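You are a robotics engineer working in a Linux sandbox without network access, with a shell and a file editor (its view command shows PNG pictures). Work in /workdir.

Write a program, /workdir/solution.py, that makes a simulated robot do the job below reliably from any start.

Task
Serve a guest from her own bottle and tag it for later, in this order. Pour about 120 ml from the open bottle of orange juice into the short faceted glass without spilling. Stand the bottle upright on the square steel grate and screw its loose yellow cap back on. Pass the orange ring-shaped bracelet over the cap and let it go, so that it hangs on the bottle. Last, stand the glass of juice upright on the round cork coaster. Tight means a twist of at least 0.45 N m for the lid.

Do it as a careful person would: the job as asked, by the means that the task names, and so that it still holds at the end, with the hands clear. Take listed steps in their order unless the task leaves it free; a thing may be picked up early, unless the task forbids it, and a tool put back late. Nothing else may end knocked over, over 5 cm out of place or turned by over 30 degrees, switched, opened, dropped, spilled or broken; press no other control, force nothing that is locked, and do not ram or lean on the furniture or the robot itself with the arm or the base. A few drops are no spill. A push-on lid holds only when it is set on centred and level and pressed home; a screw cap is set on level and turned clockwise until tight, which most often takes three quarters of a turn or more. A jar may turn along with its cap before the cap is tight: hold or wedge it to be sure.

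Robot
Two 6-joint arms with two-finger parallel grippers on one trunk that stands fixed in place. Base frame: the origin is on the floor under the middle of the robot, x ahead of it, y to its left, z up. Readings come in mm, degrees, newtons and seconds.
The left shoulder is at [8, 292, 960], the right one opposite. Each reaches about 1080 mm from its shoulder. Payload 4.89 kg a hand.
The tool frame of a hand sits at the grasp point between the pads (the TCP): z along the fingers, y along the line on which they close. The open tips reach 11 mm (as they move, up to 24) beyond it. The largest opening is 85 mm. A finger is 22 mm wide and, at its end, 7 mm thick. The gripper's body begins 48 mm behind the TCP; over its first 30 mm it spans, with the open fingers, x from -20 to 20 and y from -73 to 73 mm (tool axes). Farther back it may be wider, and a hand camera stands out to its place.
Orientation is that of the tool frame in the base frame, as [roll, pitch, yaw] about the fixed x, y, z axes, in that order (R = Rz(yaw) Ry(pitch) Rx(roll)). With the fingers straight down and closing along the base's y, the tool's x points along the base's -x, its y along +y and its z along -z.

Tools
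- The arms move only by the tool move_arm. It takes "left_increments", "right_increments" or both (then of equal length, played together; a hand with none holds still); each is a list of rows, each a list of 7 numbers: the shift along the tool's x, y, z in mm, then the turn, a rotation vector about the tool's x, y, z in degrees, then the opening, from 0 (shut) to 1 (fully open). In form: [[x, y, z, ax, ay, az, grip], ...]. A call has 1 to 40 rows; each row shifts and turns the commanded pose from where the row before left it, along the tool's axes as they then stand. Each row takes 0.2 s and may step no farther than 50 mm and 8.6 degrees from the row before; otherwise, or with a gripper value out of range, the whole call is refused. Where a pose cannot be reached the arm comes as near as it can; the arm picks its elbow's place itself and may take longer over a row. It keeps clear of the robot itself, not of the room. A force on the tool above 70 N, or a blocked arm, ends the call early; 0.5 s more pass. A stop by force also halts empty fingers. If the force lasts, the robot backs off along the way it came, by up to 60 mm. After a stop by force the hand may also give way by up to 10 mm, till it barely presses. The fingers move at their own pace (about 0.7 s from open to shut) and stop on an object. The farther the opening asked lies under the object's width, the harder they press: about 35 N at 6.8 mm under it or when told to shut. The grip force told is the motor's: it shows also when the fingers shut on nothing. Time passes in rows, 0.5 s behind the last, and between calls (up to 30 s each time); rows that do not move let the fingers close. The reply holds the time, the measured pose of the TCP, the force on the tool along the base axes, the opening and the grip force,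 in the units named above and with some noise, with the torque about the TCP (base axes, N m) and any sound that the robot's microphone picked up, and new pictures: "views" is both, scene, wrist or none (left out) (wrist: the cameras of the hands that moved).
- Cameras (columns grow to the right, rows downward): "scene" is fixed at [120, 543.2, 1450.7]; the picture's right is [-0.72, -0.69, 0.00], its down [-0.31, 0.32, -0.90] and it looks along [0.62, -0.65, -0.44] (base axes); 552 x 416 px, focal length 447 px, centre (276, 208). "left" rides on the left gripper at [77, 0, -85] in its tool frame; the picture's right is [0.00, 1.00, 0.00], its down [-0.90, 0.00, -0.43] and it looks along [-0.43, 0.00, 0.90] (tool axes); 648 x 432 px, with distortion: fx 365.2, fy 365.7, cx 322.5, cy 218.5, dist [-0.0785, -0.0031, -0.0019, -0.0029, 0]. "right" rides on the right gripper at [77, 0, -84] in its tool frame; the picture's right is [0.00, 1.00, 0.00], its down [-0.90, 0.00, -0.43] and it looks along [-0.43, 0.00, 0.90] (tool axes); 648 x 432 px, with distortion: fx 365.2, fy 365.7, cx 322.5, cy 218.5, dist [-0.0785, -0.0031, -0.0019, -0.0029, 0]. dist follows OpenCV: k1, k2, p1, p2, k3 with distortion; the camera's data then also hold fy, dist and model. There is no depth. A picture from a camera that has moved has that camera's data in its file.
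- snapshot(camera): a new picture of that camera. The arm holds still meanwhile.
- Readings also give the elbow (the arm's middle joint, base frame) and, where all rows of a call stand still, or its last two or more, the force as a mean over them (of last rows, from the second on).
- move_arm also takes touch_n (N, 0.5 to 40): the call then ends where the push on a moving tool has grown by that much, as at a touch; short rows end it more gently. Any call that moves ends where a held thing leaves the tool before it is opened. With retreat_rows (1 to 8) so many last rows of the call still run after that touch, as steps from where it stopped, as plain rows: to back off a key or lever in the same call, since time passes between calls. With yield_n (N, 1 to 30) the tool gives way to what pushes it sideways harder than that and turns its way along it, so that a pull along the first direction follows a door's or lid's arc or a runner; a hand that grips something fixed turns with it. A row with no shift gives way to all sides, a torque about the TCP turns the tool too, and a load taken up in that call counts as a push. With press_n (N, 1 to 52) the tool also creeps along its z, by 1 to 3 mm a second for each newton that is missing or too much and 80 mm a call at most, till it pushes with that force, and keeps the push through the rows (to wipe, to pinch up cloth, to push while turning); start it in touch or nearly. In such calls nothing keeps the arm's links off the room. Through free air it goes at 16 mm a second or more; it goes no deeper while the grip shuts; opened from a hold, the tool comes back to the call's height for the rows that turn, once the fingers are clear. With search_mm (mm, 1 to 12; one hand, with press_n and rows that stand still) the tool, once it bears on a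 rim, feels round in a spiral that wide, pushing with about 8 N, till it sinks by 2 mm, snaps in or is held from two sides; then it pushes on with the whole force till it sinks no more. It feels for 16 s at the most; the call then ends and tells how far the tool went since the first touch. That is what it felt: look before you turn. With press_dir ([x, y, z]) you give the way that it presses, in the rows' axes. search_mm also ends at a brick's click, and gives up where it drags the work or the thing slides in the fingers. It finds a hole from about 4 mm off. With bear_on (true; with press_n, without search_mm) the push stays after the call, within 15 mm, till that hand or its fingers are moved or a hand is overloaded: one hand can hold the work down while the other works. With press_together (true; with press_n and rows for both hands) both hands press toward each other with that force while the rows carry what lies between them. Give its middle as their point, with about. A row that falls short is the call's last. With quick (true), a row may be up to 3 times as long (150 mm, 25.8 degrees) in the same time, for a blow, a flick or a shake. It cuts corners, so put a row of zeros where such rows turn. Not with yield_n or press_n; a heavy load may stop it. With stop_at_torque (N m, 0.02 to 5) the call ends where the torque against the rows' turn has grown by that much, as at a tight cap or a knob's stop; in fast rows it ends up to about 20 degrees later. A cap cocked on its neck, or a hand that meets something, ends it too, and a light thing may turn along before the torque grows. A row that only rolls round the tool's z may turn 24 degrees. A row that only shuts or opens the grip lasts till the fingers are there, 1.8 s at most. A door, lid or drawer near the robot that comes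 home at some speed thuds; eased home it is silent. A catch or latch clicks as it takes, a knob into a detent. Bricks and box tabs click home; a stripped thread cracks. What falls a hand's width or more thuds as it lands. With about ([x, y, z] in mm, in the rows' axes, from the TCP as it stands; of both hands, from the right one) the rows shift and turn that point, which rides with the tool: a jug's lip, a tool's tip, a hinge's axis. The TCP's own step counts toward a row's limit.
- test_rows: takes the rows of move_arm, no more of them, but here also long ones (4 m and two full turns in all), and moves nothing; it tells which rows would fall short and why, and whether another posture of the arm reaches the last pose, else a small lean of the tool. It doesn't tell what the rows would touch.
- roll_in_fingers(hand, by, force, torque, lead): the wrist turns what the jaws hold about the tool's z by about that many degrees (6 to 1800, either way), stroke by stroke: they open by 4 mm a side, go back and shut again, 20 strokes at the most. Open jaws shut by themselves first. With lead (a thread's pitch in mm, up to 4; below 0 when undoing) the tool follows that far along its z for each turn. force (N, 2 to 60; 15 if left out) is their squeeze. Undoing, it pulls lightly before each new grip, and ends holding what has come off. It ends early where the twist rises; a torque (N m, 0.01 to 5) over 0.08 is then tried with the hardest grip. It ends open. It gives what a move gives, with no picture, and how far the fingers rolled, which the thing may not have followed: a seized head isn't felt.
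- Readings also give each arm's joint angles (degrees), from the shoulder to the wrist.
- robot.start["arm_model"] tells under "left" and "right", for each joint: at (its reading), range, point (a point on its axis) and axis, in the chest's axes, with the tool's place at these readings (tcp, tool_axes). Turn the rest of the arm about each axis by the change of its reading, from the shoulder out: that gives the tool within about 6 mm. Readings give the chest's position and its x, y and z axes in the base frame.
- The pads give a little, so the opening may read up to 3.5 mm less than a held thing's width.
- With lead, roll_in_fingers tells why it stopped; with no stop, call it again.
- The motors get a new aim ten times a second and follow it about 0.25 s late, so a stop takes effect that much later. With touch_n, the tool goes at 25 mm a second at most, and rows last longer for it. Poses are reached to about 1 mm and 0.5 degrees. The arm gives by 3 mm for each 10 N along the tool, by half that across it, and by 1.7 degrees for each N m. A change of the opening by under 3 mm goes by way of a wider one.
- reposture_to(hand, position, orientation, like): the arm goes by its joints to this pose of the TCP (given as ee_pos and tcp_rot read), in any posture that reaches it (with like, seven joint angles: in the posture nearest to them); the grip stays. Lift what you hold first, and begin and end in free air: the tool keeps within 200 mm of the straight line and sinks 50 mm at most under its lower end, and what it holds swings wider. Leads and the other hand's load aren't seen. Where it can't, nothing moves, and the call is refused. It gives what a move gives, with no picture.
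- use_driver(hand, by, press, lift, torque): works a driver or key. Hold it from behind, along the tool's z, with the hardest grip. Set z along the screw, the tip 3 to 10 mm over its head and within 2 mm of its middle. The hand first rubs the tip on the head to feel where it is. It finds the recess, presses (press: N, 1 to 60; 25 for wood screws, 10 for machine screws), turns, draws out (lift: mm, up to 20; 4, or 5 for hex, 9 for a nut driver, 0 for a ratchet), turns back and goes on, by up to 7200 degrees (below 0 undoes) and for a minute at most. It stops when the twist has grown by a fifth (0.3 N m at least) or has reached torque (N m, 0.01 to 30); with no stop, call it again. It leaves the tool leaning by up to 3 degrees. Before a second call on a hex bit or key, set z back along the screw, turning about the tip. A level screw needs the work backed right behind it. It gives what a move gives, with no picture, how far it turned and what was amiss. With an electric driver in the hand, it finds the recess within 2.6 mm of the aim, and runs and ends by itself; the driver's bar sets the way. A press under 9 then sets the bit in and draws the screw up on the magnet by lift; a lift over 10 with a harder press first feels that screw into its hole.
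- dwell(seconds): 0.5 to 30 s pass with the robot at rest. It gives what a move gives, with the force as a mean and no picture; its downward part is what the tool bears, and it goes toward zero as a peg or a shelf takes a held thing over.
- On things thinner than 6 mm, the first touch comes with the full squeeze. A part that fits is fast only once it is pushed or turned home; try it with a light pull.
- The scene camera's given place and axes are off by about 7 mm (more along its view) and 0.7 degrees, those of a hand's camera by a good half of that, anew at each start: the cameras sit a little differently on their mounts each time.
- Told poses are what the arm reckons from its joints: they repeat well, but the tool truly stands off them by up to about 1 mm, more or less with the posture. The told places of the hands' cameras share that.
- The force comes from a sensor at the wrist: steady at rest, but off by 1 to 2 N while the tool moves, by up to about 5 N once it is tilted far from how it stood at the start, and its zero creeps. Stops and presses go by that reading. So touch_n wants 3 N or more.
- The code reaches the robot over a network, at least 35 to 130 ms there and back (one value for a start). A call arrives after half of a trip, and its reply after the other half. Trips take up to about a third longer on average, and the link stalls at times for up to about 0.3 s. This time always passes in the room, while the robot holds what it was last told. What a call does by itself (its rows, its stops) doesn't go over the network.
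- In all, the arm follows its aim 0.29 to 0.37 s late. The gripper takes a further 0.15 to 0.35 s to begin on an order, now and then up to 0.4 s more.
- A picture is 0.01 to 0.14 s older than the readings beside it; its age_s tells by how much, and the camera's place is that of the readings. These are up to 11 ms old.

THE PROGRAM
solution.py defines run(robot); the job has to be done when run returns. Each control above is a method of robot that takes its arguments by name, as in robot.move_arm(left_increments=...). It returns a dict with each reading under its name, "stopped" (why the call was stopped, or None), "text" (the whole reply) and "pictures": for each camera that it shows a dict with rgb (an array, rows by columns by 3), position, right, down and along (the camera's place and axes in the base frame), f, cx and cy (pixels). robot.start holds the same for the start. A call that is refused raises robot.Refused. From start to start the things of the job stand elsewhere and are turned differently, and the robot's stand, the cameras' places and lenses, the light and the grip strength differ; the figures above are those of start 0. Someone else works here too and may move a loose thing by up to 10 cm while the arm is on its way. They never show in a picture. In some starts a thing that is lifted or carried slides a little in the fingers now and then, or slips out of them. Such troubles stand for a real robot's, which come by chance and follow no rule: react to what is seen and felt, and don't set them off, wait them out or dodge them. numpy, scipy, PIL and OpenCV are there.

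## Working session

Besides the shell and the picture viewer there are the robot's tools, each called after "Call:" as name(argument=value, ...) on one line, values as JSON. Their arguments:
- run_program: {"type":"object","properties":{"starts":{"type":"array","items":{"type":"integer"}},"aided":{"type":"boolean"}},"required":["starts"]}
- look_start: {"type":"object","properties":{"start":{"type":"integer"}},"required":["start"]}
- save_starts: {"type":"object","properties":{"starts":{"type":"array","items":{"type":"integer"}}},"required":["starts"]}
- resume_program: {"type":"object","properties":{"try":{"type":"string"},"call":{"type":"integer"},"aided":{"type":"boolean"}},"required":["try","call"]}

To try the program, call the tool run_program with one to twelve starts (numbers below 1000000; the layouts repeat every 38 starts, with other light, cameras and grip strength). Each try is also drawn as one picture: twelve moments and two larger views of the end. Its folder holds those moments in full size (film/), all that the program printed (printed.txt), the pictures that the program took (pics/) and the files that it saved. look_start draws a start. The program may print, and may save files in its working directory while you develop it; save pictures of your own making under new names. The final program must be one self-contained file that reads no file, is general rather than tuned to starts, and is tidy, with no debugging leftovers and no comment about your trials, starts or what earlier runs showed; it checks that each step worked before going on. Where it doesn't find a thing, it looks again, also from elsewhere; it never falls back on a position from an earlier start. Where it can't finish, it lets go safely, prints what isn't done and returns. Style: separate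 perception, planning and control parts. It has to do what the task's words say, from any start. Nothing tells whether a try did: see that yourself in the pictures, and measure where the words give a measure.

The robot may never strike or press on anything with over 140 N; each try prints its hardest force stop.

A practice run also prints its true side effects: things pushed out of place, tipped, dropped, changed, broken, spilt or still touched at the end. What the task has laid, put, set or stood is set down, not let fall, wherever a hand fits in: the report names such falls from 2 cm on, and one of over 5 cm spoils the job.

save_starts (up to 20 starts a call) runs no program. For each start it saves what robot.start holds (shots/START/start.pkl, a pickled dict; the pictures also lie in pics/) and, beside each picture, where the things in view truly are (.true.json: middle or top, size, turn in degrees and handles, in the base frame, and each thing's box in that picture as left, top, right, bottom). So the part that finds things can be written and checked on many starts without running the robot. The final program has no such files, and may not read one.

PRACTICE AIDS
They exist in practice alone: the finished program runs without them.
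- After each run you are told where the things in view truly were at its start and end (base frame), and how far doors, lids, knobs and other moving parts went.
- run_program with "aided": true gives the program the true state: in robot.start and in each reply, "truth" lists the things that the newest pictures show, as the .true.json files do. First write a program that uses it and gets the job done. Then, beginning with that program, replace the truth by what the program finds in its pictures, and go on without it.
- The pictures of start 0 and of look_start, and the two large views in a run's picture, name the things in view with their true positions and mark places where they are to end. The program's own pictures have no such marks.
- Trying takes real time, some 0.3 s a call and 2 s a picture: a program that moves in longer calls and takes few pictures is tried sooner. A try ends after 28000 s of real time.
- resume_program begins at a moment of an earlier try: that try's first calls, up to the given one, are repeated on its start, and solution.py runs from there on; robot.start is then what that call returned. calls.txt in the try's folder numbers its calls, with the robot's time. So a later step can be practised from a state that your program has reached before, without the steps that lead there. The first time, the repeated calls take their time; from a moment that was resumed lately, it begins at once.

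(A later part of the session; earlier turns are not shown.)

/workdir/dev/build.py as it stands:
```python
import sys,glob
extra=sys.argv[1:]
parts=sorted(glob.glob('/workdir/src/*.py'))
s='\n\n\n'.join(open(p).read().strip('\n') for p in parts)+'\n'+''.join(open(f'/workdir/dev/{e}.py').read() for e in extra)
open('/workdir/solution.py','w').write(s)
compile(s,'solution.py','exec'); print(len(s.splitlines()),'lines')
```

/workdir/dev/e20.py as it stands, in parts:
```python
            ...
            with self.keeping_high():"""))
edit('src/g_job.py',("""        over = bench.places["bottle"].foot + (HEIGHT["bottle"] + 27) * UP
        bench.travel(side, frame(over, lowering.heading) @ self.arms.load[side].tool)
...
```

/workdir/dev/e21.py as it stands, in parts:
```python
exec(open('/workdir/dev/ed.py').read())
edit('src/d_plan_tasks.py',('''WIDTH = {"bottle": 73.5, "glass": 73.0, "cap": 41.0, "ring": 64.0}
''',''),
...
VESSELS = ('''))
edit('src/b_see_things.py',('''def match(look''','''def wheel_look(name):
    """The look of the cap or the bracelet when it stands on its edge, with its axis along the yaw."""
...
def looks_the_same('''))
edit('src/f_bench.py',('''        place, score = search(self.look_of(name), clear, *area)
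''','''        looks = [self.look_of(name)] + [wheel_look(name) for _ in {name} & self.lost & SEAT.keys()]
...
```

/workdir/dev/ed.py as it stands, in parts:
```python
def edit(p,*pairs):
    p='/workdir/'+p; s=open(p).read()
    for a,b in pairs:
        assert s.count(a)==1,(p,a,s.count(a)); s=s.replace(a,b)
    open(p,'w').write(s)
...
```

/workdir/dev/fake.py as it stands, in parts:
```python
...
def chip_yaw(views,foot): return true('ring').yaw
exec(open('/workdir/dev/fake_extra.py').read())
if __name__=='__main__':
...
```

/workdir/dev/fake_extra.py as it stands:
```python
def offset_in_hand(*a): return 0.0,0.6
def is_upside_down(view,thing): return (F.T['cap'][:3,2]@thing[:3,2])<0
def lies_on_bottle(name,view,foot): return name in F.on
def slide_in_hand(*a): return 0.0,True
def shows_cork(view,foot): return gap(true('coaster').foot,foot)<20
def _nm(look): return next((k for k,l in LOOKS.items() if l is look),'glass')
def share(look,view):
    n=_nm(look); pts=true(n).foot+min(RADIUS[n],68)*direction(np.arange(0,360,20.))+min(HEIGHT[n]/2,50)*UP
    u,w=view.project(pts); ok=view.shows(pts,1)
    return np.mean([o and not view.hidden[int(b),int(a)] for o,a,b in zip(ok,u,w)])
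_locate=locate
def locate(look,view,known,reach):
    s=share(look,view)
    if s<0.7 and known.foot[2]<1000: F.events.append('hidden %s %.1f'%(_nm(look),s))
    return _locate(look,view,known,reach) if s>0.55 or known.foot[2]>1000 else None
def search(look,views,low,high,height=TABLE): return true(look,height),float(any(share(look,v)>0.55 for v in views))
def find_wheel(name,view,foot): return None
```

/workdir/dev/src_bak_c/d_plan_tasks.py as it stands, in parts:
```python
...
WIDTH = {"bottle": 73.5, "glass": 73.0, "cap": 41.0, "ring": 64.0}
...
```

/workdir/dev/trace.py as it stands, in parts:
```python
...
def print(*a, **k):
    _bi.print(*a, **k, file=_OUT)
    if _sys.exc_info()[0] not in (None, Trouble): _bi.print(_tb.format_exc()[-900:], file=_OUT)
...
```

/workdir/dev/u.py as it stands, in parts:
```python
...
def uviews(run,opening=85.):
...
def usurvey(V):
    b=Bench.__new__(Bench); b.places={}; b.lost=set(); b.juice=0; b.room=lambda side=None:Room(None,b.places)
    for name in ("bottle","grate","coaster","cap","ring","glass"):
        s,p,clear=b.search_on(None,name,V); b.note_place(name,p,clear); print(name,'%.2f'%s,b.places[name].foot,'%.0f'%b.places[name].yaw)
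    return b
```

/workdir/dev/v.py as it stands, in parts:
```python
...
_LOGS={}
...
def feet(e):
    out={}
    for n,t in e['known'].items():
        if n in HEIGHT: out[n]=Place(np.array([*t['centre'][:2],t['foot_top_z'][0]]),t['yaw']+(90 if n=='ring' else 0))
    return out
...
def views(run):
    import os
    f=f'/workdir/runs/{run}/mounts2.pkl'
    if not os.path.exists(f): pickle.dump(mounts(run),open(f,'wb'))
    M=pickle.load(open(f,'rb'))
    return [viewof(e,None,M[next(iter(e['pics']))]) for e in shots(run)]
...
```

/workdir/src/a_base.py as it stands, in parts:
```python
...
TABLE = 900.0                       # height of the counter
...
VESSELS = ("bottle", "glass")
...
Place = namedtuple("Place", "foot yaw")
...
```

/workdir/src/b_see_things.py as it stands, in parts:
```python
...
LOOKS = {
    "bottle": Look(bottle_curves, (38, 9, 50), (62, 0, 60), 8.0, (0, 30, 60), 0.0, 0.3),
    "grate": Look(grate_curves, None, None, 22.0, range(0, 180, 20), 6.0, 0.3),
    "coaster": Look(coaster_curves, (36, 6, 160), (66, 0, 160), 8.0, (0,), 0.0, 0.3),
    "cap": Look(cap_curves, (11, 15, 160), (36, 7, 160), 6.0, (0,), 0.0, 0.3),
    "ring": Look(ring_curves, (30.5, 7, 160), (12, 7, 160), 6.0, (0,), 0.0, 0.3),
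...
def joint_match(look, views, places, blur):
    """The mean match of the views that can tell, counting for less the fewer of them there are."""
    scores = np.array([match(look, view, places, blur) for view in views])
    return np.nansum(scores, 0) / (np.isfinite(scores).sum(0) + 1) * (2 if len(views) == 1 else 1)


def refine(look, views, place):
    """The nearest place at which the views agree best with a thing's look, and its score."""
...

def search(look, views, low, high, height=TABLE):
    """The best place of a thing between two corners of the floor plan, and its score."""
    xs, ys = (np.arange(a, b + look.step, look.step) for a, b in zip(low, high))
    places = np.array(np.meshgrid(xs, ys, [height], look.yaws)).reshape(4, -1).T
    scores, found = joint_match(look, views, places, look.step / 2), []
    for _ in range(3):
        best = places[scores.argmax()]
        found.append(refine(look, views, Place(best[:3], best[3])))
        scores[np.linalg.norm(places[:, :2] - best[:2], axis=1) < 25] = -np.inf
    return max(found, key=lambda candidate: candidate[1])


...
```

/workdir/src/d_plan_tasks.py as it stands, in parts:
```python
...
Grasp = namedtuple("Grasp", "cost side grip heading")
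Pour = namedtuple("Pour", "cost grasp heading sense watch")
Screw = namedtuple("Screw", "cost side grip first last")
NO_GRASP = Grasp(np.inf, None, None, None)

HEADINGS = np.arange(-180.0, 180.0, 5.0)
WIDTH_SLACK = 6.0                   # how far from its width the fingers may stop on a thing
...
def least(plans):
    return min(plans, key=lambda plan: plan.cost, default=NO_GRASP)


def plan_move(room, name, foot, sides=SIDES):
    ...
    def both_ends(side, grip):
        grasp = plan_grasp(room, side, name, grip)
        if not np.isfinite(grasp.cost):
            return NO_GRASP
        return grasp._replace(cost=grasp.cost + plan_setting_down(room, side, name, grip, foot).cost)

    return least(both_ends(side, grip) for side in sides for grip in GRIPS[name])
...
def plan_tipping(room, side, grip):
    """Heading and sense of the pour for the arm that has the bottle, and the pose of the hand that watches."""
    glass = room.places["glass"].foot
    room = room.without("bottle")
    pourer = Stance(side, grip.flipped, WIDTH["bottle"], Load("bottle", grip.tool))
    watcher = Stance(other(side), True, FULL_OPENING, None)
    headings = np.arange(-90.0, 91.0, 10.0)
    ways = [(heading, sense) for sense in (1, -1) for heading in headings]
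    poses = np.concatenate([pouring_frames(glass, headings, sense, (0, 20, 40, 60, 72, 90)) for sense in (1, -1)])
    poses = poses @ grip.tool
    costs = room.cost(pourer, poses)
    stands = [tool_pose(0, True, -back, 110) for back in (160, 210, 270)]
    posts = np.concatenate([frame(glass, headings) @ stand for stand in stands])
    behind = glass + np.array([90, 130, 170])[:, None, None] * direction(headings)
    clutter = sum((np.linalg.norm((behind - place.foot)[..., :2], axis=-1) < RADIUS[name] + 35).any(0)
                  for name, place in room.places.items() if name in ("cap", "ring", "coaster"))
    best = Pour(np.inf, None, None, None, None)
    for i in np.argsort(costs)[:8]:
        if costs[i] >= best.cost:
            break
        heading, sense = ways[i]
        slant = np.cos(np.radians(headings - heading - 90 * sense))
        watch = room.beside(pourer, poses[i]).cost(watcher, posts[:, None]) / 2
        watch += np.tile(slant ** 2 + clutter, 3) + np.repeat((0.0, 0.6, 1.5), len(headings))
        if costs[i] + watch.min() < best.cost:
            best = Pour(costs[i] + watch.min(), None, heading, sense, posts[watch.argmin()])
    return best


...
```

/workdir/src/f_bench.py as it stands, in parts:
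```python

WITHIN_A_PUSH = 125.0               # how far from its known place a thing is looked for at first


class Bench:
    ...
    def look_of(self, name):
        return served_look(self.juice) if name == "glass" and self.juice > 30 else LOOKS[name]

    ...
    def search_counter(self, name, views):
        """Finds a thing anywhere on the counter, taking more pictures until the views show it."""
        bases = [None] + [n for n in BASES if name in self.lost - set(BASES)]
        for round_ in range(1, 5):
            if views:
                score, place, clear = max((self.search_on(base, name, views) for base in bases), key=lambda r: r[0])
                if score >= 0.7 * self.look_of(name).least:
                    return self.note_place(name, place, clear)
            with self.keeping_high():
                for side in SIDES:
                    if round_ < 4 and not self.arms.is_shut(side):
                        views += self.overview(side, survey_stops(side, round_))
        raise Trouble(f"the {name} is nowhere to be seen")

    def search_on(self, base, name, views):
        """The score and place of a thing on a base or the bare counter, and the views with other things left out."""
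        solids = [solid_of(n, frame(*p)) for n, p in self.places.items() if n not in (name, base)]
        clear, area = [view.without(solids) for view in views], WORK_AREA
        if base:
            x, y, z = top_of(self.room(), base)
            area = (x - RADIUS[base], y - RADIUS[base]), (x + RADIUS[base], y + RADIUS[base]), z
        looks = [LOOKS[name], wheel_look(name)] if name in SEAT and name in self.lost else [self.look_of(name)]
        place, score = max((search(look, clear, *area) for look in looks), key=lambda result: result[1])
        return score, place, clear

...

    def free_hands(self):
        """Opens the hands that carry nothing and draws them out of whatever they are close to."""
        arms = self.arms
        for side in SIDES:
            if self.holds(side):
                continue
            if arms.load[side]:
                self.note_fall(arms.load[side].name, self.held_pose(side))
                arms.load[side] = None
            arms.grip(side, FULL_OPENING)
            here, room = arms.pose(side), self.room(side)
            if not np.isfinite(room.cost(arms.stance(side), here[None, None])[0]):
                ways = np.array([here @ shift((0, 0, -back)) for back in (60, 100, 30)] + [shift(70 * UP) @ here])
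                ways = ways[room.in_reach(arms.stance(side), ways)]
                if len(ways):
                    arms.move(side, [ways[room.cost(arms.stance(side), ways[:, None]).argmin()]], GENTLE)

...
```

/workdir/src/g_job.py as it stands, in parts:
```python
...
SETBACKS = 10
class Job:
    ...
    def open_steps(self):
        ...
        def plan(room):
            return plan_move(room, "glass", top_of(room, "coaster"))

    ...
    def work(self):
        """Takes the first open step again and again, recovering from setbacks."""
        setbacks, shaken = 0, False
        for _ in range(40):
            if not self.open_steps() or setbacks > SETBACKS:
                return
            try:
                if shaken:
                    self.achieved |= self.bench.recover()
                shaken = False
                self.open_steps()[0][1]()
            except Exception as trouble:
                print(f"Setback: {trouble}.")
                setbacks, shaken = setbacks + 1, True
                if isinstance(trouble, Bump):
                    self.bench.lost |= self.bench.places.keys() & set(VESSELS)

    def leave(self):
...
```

View /workdir/dev/m.png

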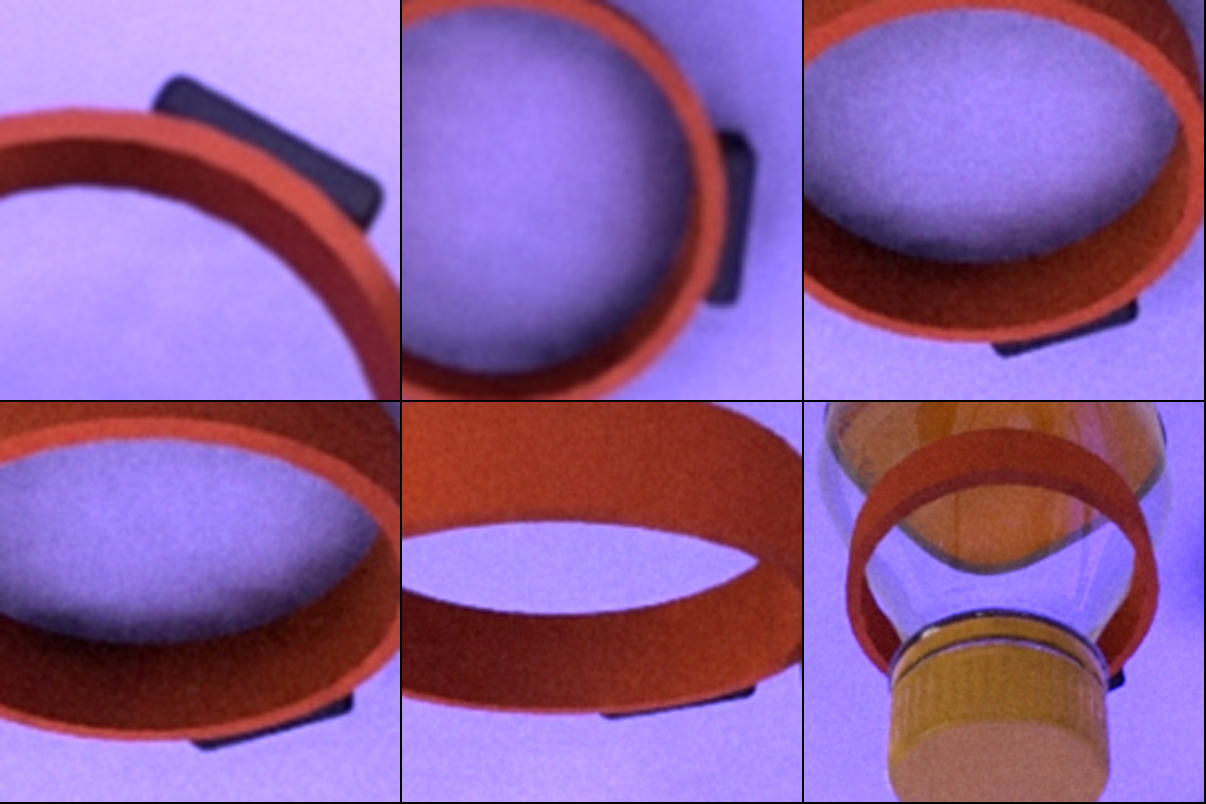

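```bash
cd /workdir && cat > dev/e22.py <<'E'
exec(open('/workdir/dev/ed.py').read())
edit('src/b_see_things.py',('''def search(look, views, low, high, height=TABLE):
    """The best place of a thing between two corners of the floor plan, and its score."""
    xs, ys = (np.arange(a, b + look.step, look.step) for a, b in zip(low, high))
    places = np.array(np.meshgrid(xs, ys, [height], look.yaws)).reshape(4, -1).T
    scores, found = joint_match(look, views, places, look.step / 2), []
    for _ in range(3):
        best = places[scores.argmax()]
        found.append(refine(look, views, Place(best[:3], best[3])))
''','''def search(look, views, low, high, height=TABLE, taken=()):
    """The best place of a thing between two corners of the floor plan, and its score.

    It stays out of the circles (middle, radius) that are taken.
    """
    def is_free(spots):
        return np.all([np.linalg.norm(spots[..., :2] - middle[:2], axis=-1) > radius for middle, radius in taken], 0)

    xs, ys = (np.arange(a, b + look.step, look.step) for a, b in zip(low, high))
    places = np.array(np.meshgrid(xs, ys, [height], look.yaws)).reshape(4, -1).T
    scores, found = joint_match(look, views, places, look.step / 2) * is_free(places), []
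    for _ in range(3):
        best = places[scores.argmax()]
        place, score = refine(look, views, Place(best[:3], best[3]))
        found.append((place, score if is_free(place.foot) else 0.0))
'''))
edit('src/f_bench.py',('''WITHIN_A_PUSH = 125.0               # how far from its known place a thing is looked for at first
''','''WITHIN_A_PUSH = 125.0               # how far from its known place a thing is looked for at first
CHANCE_SCORES = (0.2, 0.17, 0.15, 0.13)  # what shadows and seams may score after each round of overviews
'''),('''        for round_ in range(1, 5):
''','''        for round_, chance in enumerate(CHANCE_SCORES, 1):
'''),('''                if score >= 0.7 * self.look_of(name).least:''','''                if score >= max(chance, 0.7 * self.look_of(name).least):'''),
('''if round_ < 4 and not''','''if round_ < len(CHANCE_SCORES) and not'''),
('''        place, score = max((search(look, clear, *area) for look in looks), key=lambda result: result[1])
''','''        taken = [(p.foot, (WIDTH[n] + WIDTH[name]) / 2) for n, p in self.places.items()
                 if name in WIDTH and n in set(VESSELS) - self.lost - {name}]
        place, score = max((search(look, clear, *area, taken=taken) for look in looks), key=lambda result: result[1])
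'''))
edit('src/d_plan_tasks.py',('''NO_GRASP = Grasp(np.inf, None, None, None)
''','''NO_GRASP = Grasp(np.inf, None, None, None)
NO_POUR = Pour(np.inf, NO_GRASP, None, None, None)
'''),('''    best = Pour(np.inf, None, None, None, None)
''','''    best = NO_POUR
'''),('''            return NO_GRASP
        pour = plan_tipping(room, side, grip)
''','''            return NO_POUR
        pour = plan_tipping(room, side, grip)
'''),('''    return min(plans, key=lambda plan: plan.cost, default=NO_GRASP)''','''    return min(plans, key=lambda plan: plan.cost)'''))
edit('src/g_job.py',('''        setbacks, shaken = 0, False
        for _ in range(40):
            if not self.open_steps() or setbacks > SETBACKS:
''','''        setbacks, shaken = [], False
        for _ in range(40):
            if not self.open_steps() or len(setbacks) > SETBACKS:
'''),('''                setbacks, shaken = setbacks + 1, True
                if isinstance(trouble, Bump):
                    self.bench.lost |= self.bench.places.keys() & set(VESSELS)
''','''                if isinstance(trouble, Bump) or str(trouble) in setbacks:
                    self.bench.doubt_vessels()
                setbacks, shaken = setbacks + [str(trouble)], True
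'''))
edit('src/f_bench.py',('''    def free_hands(self):''','''    def doubt_vessels(self):
        """Has the bottle and the glass looked for again, since they may not stand where they are thought to."""
        self.lost |= self.places.keys() & set(VESSELS)

    def free_hands(self):'''))
edit('dev/fake_extra.py',("def search(look,views,low,high,height=TABLE)","def search(look,views,low,high,height=TABLE,taken=())"))
E
python dev/e22.py && grep -n "least(" src/d_plan_tasks.py && cat > dev/t78.py <<'E'
exec(open('/workdir/dev/u.py').read())
V=uviews('026_start2007'); usurvey(V)
for run in sorted(d.split('/')[-1] for p in ('016','018','023') for d in glob.glob(f'/workdir/runs/{p}_start*')):
    out=[]
    for v in views(run):
        T=v.e['tags']
        if any(t.startswith('spot:glass') for t in T) and any('pour' in t for t in T):
            F=feet(v.e); c=F['glass'].foot; t=refine(LOOKS['glass'],[v],Place(c,0.))[1]
            p,f=search(LOOKS['glass'],[v],c[:2]-125,c[:2]+125,900.,[(c,30)]); out.append('%.2f/%.2f'%(t,f))
    print(run[4:],*out,end='; '); _LOGS.clear()
E
python dev/t78.py
```

```text
104:def least(plans):
116:    return least(both_ends(side, grip) for side in sides for grip in GRIPS[name])
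239:    return least(with_grip(side, grip) for side in SIDES for grip in LEVEL_GRIPS)
260:    return least(plan_grasp(room, side, "bottle", grip) for grip in LEVEL_GRIPS)
264:    return least(plan_strokes(room, side, grip) for grip in GRIPS["cap"])
277:    return least(with_holder(side) for side in SIDES)
320:    return least(with_grip(side, grip) for side in SIDES for grip in GRIPS[name])
bottle 0.36 [837.05 146.1  900.  ] 73
grate 0.35 [526.23  49.07 900.  ] 4
coaster 0.45 [822.8 280.  900. ] 0
cap 0.39 [727.23 -47.48 900.  ] 0
ring 0.45 [ 836.56 -374.7   900.  ] 135
glass 0.12 [1042.01  153.44  900.  ] 0
start44 0.20/0.26 0.31/0.18; start47 0.32/0.17 0.37/0.25; start49 0.13/0.28 0.38/0.23; start54 0.38/0.18 0.37/0.19; start55 0.37/0.18 0.43/0.16 0.40/0.17; start56 0.45/0.20 0.27/0.23; start59 0.41/0.15 0.36/0.16; start77 0.26/0.16 0.24/0.21 0.24/0.22; start61 0.38/0.17 0.38/0.23; start62 0.44/0.19 0.35/0.23; start63 0.47/0.14 0.29/0.16; start64 0.42/0.10 0.31/0.17; start66 0.34/0.21 0.32/0.25; start67 0.38/0.25 0.27/0.19; start68; start70 0.37/0.21 0.36/0.17; start73 0.44/0.12 0.34/0.23; start74 0.37/0.30 0.39/0.20; start75 0.40/0.25 0.26/0.19; start85 0.36/0.25 0.38/0.19; start1000 0.34/0.21 0.26/0.22; start1003 0.45/0.14 0.41/0.24; start1008 0.43/0.29 0.29/0.20; start1010 0.33/0.27 0.28/0.16; start1015 0.43/0.16 0.34/0.21; start1018 0.32/0.11 0.30/0.13 0.24/0.18; start1028 0.28/0.10 0.27/0.23; start1029 0.37/0.22 0.30/0.19; start1030 0.45/0.20 0.39/0.19 0.37/0.20; start1034 0.45/0.15 0.34/0.18; start1036 0.40/0.16 0.38/0.21; start62 0.42/0.14 0.30/0.21; 
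```

```bash
cd /workdir && grep -h "spot . glass" runs/016_start44/trace.txt runs/016_start49/trace.txt runs/016_start77/trace.txt | head -14; grep -h "spot . coaster" runs/018*/trace.txt runs/023*/trace.txt | awk '{$1=$2=$3="";print}' | tr '\n' ';'; python dev/build.py spy trace
```

```text
  64 #35 spot r glass off 4.8 err [-2.  -1.9] 
  72 #39 spot r glass off 5.0 err [2. 1.] 
 387 #232 spot l glass off 2.4 err [ 1.3 -1.4] 
 390 #234 spot l glass off 0.6 err [ 1.2 -0.8] 
 422 #249 spot l glass off 1.8 err [1.1 0.1] 
  62 #34 spot r glass off inf err [1.2 0.6] MOVED?
  75 #42 spot r glass off 2.9 err [0.5 1.3] 
 344 #223 spot l glass off 3.0 err [ 3.  -0.3] 
 347 #225 spot l glass off 4.3 err [-1.2  0. ] 
 377 #241 spot l glass off 3.4 err [-1.7  0.5] 
  58 #28 spot l glass off 4.8 err [ 1.5 -0.4] 
  63 #31 spot l glass off 2.0 err [-0.2  0.7] 
  87 #41 spot l glass off 18.8 err [ 14.8 -10.4] MOVED?
 119 #56 spot l glass off 13.9 err [ 4.2 -1.4] MOVED?
   l coaster off 2.8 err [-1.8 1.1];   r coaster off 1.9 err [-1.6 -1.1];   r coaster off 2.0 err [-1.1 0. ];   r coaster off 1.9 err [ 0.9 -0.8];   r coaster off 4.5 err [-4.1 -1.7];   r coaster off 5.4 err [-0.5 -1.6];   r coaster off 1.1 err [0. 0.];   l coaster off 1.6 err [ 3.3 -1.6];   r coaster off 2.6 err [-1.9 -2.1];   r coaster off 1.3 err [-0.7 0.3];   r coaster off 2.1 err [-0.7 -0.6];   r coaster off 0.4 err [ 0.8 -1.1];   r coaster off 6.2 err [-2.5 2.3];   l coaster off 4.1 err [-0.2 -1.6];   r coaster off 3.1 err [-3.4 -1.1];   l coaster off 2.7 err [-1.4 -1.1];   r coaster off 2.1 err [0.6 0.1];   r coaster off 1.2 err [-1.1 -0.7];   r coaster off 2.7 err [ 2. -1.];   r coaster off 4.9 err [2.1 0. ];   r coaster off 4.5 err [ 0.5 -0.7];2513 lines
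```

```bash
cd /workdir; ls; ls dev; wc -l src/* solution.py; cat dev/fk.sh; cat dev/build.py
```

```text
dev
pics
runs
shots
solution.py
src
start0
build.py
cal.pkl
cam0.py
ctl0.py
e1.py
e10.py
e11.py
e12.py
e13.py
e14.py
e15.py
e16.py
e17.py
e18.py
e19.py
e2.py
e20.py
e21.py
e22.py
e3.py
e4.py
e5.py
e6.py
e7.py
e8.py
e9.py
ed.py
f0.txt
f1.txt
f2.txt
f3.txt
fake.py
fake_extra.py
final_v1.py
fk.sh
holds.pkl
kin0.py
layouts.pkl
lint.py
m.png
mkresume.py
mont.py
o0.txt
o1.txt
p.py
r0.png
resume.py
s0.png
s1.png
s2.png
s3.png
served.pkl
sheet.py
spy.py
src_bak_a
src_bak_b
src_bak_c
st.py
t1.py
t10.py
t11.py
t12.py
t13.py
t14.py
t15.py
t16.py
t2.py
t20.py
t21.py
t22.py
t23.py
t24.py
t25.py
t26.py
t27.py
t28.py
t29.py
t3.py
t30.py
t31.py
t32.py
t33.py
t34.py
t4.py
t40.py
t41.py
t42.py
t43.py
t44.py
t45.py
t46.py
t47.py
t48.py
t49.py
t5.py
t50.py
t51.py
t52.py
t53.py
t54.py
t55.py
t56.py
t57.py
t58.py
t6.py
t7.py
t70.py
t71.py
t72.py
t73.py
t74.py
t75.py
t76.py
t77.py
t78.py
t8.py
t9.py
trace.py
u.py
v.py
x_flip.py
x_survey.py
z.png
   135 src/a_base.py
   231 src/b_see_core.py
   340 src/b_see_things.py
   266 src/c_plan_core.py
   433 src/d_plan_tasks.py
   154 src/e_control.py
   503 src/f_bench.py
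   308 src/g_job.py
  2513 solution.py
  4883 total
cd /workdir; python dev/fake.py $1 $2 $3 $(seq 0 18) > dev/f0.txt 2>&1 &
python dev/fake.py $1 $2 $3 $(seq 19 37) > dev/f1.txt 2>&1; wait
cat dev/f0.txt dev/f1.txt | grep -c " ok "; cat dev/f0.txt dev/f1.txt | grep -v "^[0-9]* ok .*cpu [0-9]* *$" | cut -c1-${4:-260}
import sys,glob
extra=sys.argv[1:]
parts=sorted(glob.glob('/workdir/src/*.py'))
s='\n\n\n'.join(open(p).read().strip('\n') for p in parts)+'\n'+''.join(open(f'/workdir/dev/{e}.py').read() for e in extra)
open('/workdir/solution.py','w').write(s)
compile(s,'solution.py','exec'); print(len(s.splitlines()),'lines')
```

```bash
cd /workdir; cat src/a_base.py src/b_see_core.py
```

```text
"""Serve a guest from her own bottle and tag it for later.

The robot pours the juice, stands the bottle on the grate, screws its cap on, hangs the bracelet
on it and stands the glass on the coaster.  The file has five parts: shapes and geometry,
perception, planning, control, and the job itself.  Units are mm, degrees, N and ml.
"""
import contextlib
import copy
import itertools
import math
from collections import namedtuple

import cv2
import numpy as np
from scipy.spatial import ConvexHull
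from scipy.spatial.distance import cdist
from scipy.spatial.transform import Rotation

# ======================================================================================
# Shapes and geometry
# ======================================================================================

SIDES = ("left", "right")
UP = np.array([0.0, 0.0, 1.0])
TABLE = 900.0                       # height of the counter
FULL_OPENING = 85.0

# The size of each thing: its height, the radius that its foot print fits in, and its width where it is held.
HEIGHT = {"bottle": 238.0, "glass": 90.0, "cap": 15.0, "ring": 14.0, "coaster": 6.0, "grate": 14.0}
RADIUS = {"bottle": 42.0, "glass": 42.0, "cap": 20.5, "ring": 35.0, "coaster": 50.0, "grate": 92.0}
WIDTH = {"bottle": 73.5, "glass": 73.0, "cap": 41.0, "ring": 64.0}
VESSELS = ("bottle", "glass")
BASES = ("grate", "coaster")
GRATE_SIDE = 136.0
BOTTLE_MOUTH = 232.0                # height of the open bottle
MOUTH_RADIUS = 16.0
SEAT = {"cap": 225.0, "ring": 181.0}  # how high over the bottle's foot each comes to lie when it is laid on

# Where a thing stands: the middle of its foot, and how it is turned.
Place = namedtuple("Place", "foot yaw")


class Trouble(Exception):
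    """A step did not work out."""


class Bump(Trouble):
    """An arm was stopped where its way should have been free."""


def other(side):
    return SIDES[1 - SIDES.index(side)]


def wrap(angle, period=360.0):
    return (angle + period / 2) % period - period / 2


def unit(v):
    v = np.asarray(v, float)
    return v / np.maximum(np.linalg.norm(v, axis=-1, keepdims=True), 1e-9)


def dot(a, b):
    return (a * b).sum(-1)


def gap(a, b):
    """Distance of two points on the floor plan."""
    return math.hypot(a[0] - b[0], a[1] - b[1])


def bearing(v):
    return np.degrees(np.arctan2(v[..., 1], v[..., 0]))


def direction(heading):
    h = np.radians(heading)
    return np.stack([np.cos(h), np.sin(h), np.zeros_like(h)], -1)


def shift(offset):
    """Poses (4 x 4) that only move by the offsets."""
    offset = np.asarray(offset, float)
    poses = np.tile(np.eye(4), offset.shape[:-1] + (1, 1))
    poses[..., :3, 3] = offset
    return poses


def spin(axis, degrees):
    """Poses that only turn about an axis through the origin."""
    vector = np.asarray(degrees, float)[..., None] * unit(axis)
    poses = shift(np.zeros_like(vector))
    turns = Rotation.from_rotvec(vector.reshape(-1, 3), degrees=True).as_matrix()
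    poses[..., :3, :3] = turns.reshape(vector.shape + (3,))
    return poses


def frame(foot, heading):
    """Upright frames at a foot point, with x along the heading."""
    return shift(foot) @ spin(UP, heading)


def transform(poses, points):
    """The points (M x 3) as each of the poses places them."""
    return points @ np.swapaxes(poses[..., :3, :3], -1, -2) + poses[..., None, :3, 3]


def turn_between(a, b):
    """Rotation vector from pose a to pose b, in the axes of a."""
    return Rotation.from_matrix(a[:3, :3].T @ b[:3, :3]).as_rotvec(degrees=True)


def tool_pose(dip, camera_up, ahead=0.0, up=0.0):
    """The tool in an upright frame: the fingers point along x, `dip` below level, and close level."""
    z = np.array([math.cos(math.radians(dip)), 0.0, -math.sin(math.radians(dip))])
    y = np.array([0.0, -1.0 if camera_up else 1.0, 0.0])
    pose = shift([ahead, 0.0, up])
    pose[:3, :3] = np.column_stack([np.cross(y, z), y, z])
    return pose


def between(a, b, fractions, twist=0.0):
    """Poses on the straight way from a to b; `twist` adds a roll about the tool's z."""
    fractions = np.asarray(fractions, float)
    turns = Rotation.from_rotvec(fractions[:, None] * turn_between(a, b), degrees=True).as_matrix()
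    poses = shift(a[:3, 3] + fractions[:, None] * (b[:3, 3] - a[:3, 3]))
    poses[:, :3, :3] = a[:3, :3] @ turns
    return poses @ spin(UP, twist * fractions)


def tip_reach(opening):
    """How far the finger tips stand out beyond the TCP."""
    return math.sqrt(57.0 ** 2 - (opening / 2 - 5.5) ** 2) - 32.8

# ======================================================================================
# Perception
# ======================================================================================

EDGE_FLOOR = 20.0                   # the squared strength, in units of the grain, at which an edge half counts


def smooth(image, sigma):
    return cv2.GaussianBlur(image, (0, 0), sigma)


def seen_mean(values, least_share=0.5):
    """The mean over the last axis of what was in view; NaN where too little was."""
    seen = np.isfinite(values)
    count = seen.sum(-1)
    mean = np.where(seen, values, 0).sum(-1) / np.maximum(count, 1)
    return np.where(count >= max(1, least_share * values.shape[-1]), mean, np.nan)


def lookup(image, u, v):
    """The image's values at columns u and rows v; NaN outside it."""
    maps = [np.resize(np.asarray(m, np.float32), (u.size // 1024 + 1, 1024)) for m in (u, v)]
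    values = cv2.remap(image, *maps, cv2.INTER_LINEAR, borderMode=cv2.BORDER_CONSTANT, borderValue=(np.nan,) * 4)
    return values.reshape(-1, *image.shape[2:])[:u.size].reshape(u.shape + image.shape[2:])


def grid(steps, reach):
    """All offsets of up to `reach` steps each way along each axis."""
    return np.array(list(itertools.product(range(-reach, reach + 1), repeat=len(steps)))) * steps


def climb(score, start, steps, scales, reach=3):
    """Maximises score(parameters, scale) on ever finer grids; gives the best parameters and score."""
    best, value = np.asarray(start, float), np.nan
    for scale in scales:
        for _ in range(3):
            offsets = grid(np.asarray(steps, float) * scale, reach)
            values = np.nan_to_num(score(best + offsets, scale), nan=-np.inf)
            if not np.isfinite(values.max()):
                return best, -np.inf
            i = values.argmax()
            best, value = best + offsets[i], values[i]
            if np.all(np.abs(offsets[i]) <= np.abs(offsets).max(0) * 0.99):
                break
    return best, value


def hull_pixels(view, points):
    return cv2.convexHull(np.column_stack(view.project(points)).round().astype(np.int32))


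def finger_blocks(opening):
    """Corners, in the tool frame, of blocks that enclose the fingers."""
    tip, half = tip_reach(opening), opening / 2
    parts = [(11, (0, 8), (0, -38)), (12, (7, 15), (-8, -40)), (20, (-8, 36), (-40, -62))]
    return [np.array([(a, sign * (half + y), tip + z) for a in (-x, x) for y in ys for z in zs])
            for sign in (-1, 1) for x, ys, zs in parts]


def told_mount(picture, tool):
    """The told pose of a hand's camera in the frame of its tool."""
    camera = shift(picture["position"])
    axes = np.column_stack([picture["right"], picture["down"], picture["along"]])
    camera[:3, :3] = Rotation.from_matrix(axes).as_matrix()
    return np.linalg.inv(tool) @ camera


class View:
    """A picture of a hand's camera, to be sampled at points of the room."""

    def __init__(self, picture, tool, opening, mount):
        self.rgb = np.asarray(picture["rgb"], np.float32)
        self.tool, self.opening = tool, opening
        self.focal = float(picture["f"]), float(picture.get("fy", picture["f"]))
        self.centre = float(picture["cx"]), float(picture["cy"])
        self.distortion = [float(k) for k in picture.get("dist", np.zeros(5))]
        self.features, self.layers, self.hidden = {}, {}, np.zeros(self.rgb.shape[:2], np.uint8)
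        self.mounted(mount)

    def mounted(self, mount):
        """Places the camera on the tool, and hides the hand's own fingers."""
        self.camera = self.tool @ mount
        self.eye = self.camera[:3, 3]
        return self.hide(transform(self.tool, block) for block in finger_blocks(self.opening))

    def hide(self, solids):
        """Leaves out what the solids, each given by points on its outside, cover in the picture."""
        mask = np.zeros_like(self.hidden)
        for points in solids:
            if ((points - self.eye) @ self.camera[:3, 2]).min() > 1:
                cv2.fillConvexPoly(mask, hull_pixels(self, points), 1)
        self.hidden, self.layers = self.hidden | cv2.dilate(mask, np.ones((7, 7), np.uint8)), {}
        return self

    def without(self, solids):
        return copy.copy(self).hide(solids)

    def pixels(self, local):
        """Columns and rows of points given in the camera's frame."""
        local = np.asarray(local, np.float32)
        depth = np.maximum(local[..., 2], 1.0)
        x, y = np.clip(local[..., 0] / depth, -3, 3), np.clip(local[..., 1] / depth, -3, 3)
        k1, k2, p1, p2, k3 = self.distortion
        r2 = np.minimum(x * x + y * y, 2.0)
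        gain = 1 + r2 * (k1 + r2 * (k2 + r2 * k3))
        u = (x * gain + 2 * p1 * x * y + p2 * (r2 + 2 * x * x)) * self.focal[0] + self.centre[0]
        v = (y * gain + 2 * p2 * x * y + p1 * (r2 + 2 * y * y)) * self.focal[1] + self.centre[1]
        return np.where(local[..., 2] > 1, u, -10), v

    def project(self, points):
        return self.pixels((points - self.eye) @ self.camera[:3, :3])

    def shows(self, points, border=0):
        u, v = self.project(points)
        return (u > border) & (u < self.rgb.shape[1] - border) & (v > border) & (v < self.rgb.shape[0] - border)

    def pixel_size(self, points):
        return np.linalg.norm(points - self.eye, axis=-1) / self.focal[0]

    def layer(self, feature, blur=0.0):
        """A feature of the picture, blurred by so many pixels; NaN where it is hidden."""
        if feature not in self.features:
            self.features[feature] = feature(self.rgb).astype(np.float32)
        if (feature, blur) not in self.layers:
            image = self.features[feature].copy()
            image[self.hidden > 0] = 0
            if blur:
                weight = smooth(1 - self.hidden.astype(np.float32), blur)
                image = (smooth(image, blur).T / np.maximum(weight, 0.01).T).T.copy()
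            image[self.hidden > 0] = np.nan
            self.layers[feature, blur] = image
        return self.layers[feature, blur]

    def sample(self, feature, points, blur=0.0):
        return lookup(self.layer(feature, blur), *self.project(points))

    def trace(self, curves):
        """The pieces of curves (N x M x 3) in the picture: middles, unit steps to their right, lengths."""
        u, v = self.project(curves)
        du, dv = np.diff(u), np.diff(v)
        length = np.maximum(np.hypot(du, dv), 1e-3)
        return u[:, 1:] - du / 2, v[:, 1:] - dv / 2, -dv / length, du / length, length

    def alignment(self, parts, blur=0.0):
        """How well edges of any kind run along every part of an outline; NaN if about half is out of view."""
        seen = whole = logarithm = 0.0
        for curves in parts:
            u, v, du, dv, length = self.trace(curves)
            edges = lookup(self.layer(edge_field, blur), u, v)
            along = edges[..., 0] * (du * du - dv * dv) + edges[..., 1] * 2 * du * dv
            visible = dot(np.isfinite(along), length)
            mean = dot(np.nan_to_num(along / (0.7 + np.abs(along))), length) / np.maximum(visible, 1e-3)
            logarithm += visible * np.log(np.maximum(mean, 0) + 0.04)
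            seen, whole = seen + visible, whole + length.sum(1)
        score = (np.exp(logarithm / np.maximum(seen, 1e-3)) - 0.04) * np.sqrt(seen / whole)
        return np.where(seen > 0.5 * whole, score, np.nan)

    def contrast(self, feature, curves, reach):
        """How much higher a feature is so many pixels to the left of each piece of the curves than to its right."""
        u, v, du, dv, _ = self.trace(curves)
        left, right = (lookup(self.layer(feature), u + way * du, v + way * dv) for way in (-reach, reach))
        return left - right


def pad_edges():
    """Points on the outline of the open finger pads in the tool frame, and their outward normals."""
    tip, half = 10.8, FULL_OPENING / 2
    edges = [((11, half + 1.5, tip), (11, half + 6.5, tip), (0.5, 0, 1), 8),
             ((9, half, tip), (-7, half, tip), (0, -1, 0), 8),
             ((-11, half, tip - 5), (-11, half, tip - 30), (0, -1, 0), 10)]
    points = np.vstack([np.linspace(a, b, count) for a, b, _, count in edges])
    normals = np.vstack([np.tile(unit(normal), (count, 1)) for _, _, normal, count in edges])
    return np.vstack([points, points * [1, -1, 1]]), np.vstack([normals, normals * [1, -1, 1]])


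def mount_from_pads(views, told):
    """How a camera really sits on its tool, from where it sees the open finger pads."""
    grey = smooth(np.median([view.rgb.mean(2) for view in views], axis=0).astype(np.float32), 0.7)
    points, normals = pad_edges()

    def mounts(errors):
        return told @ shift(errors[..., :3]) @ spin(UP, errors[..., 3])

    def score(errors, scale):
        seen = np.linalg.inv(mounts(errors))
        dark, light = (lookup(grey, *views[0].pixels(transform(seen, points + way * max(scale, 0.3) * normals)))
                       for way in (-1, 1))
        return seen_mean((light - dark) / (light + dark + 10 if scale > 0.5 else 100))

    coarse = np.insert(grid((1.5, 1.5, 2.0), 7), 3, 0.0, axis=1)
    start = coarse[np.nanargmax(score(coarse, 1.5))]
    return mounts(climb(score, start, (1, 1, 1.5, 0.7), (0.6, 0.25, 0.1, 0.04), 2)[0])


# ---- what is looked for in a picture ----

def warmth(rgb):
    """High on orange, yellow and cork, low on the counter under any light."""
    red, _, blue = cv2.split(smooth(rgb, 0.7))
    return (red - blue) / (red + blue + 20)


def redness(rgb):
    """Higher on the bracelet than on the juice, and on the juice than on the cap."""
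    red, green, _ = cv2.split(smooth(rgb, 0.7))
    return (red - green) / (red + green + 20)


def red_light(rgb):
    return np.log(smooth(rgb[..., 0], 0.7) + 10)


def fine_detail(rgb):
    grey = np.log(rgb.mean(2) + 10)
    return smooth(grey, 1.0) - smooth(grey, 4.0)


def edge_field(rgb):
    """Edges of colour, faint ones as well as strong ones, as vectors at twice their normal's angle."""
    image = np.log(smooth(rgb, 1.0) + 12)
    dx, dy = cv2.Sobel(image, -1, 1, 0), cv2.Sobel(image, -1, 0, 1)
    grain = dx[::3, ::3][(rgb[::3, ::3].min(2) > 25) & (rgb[::3, ::3].max(2) < 250)]
    whiten = np.eye(3)
    for _ in range(3):
        size = np.linalg.norm(grain @ whiten, axis=1)
        quiet = grain[size <= np.quantile(size, 0.7)]
        spread, axes = np.linalg.eigh(quiet.T @ quiet / len(quiet) + 1e-5 * np.eye(3))
        whiten = (axes / np.sqrt(spread)).astype(np.float32)
    dx, dy = dx @ whiten, dy @ whiten
    xx, yy, xy = dot(dx, dx), dot(dy, dy), dot(dx, dy)
    return np.dstack([xx - yy, 2 * xy]) / (smooth(xx + yy, 3.0) + EDGE_FLOOR)[..., None]
```

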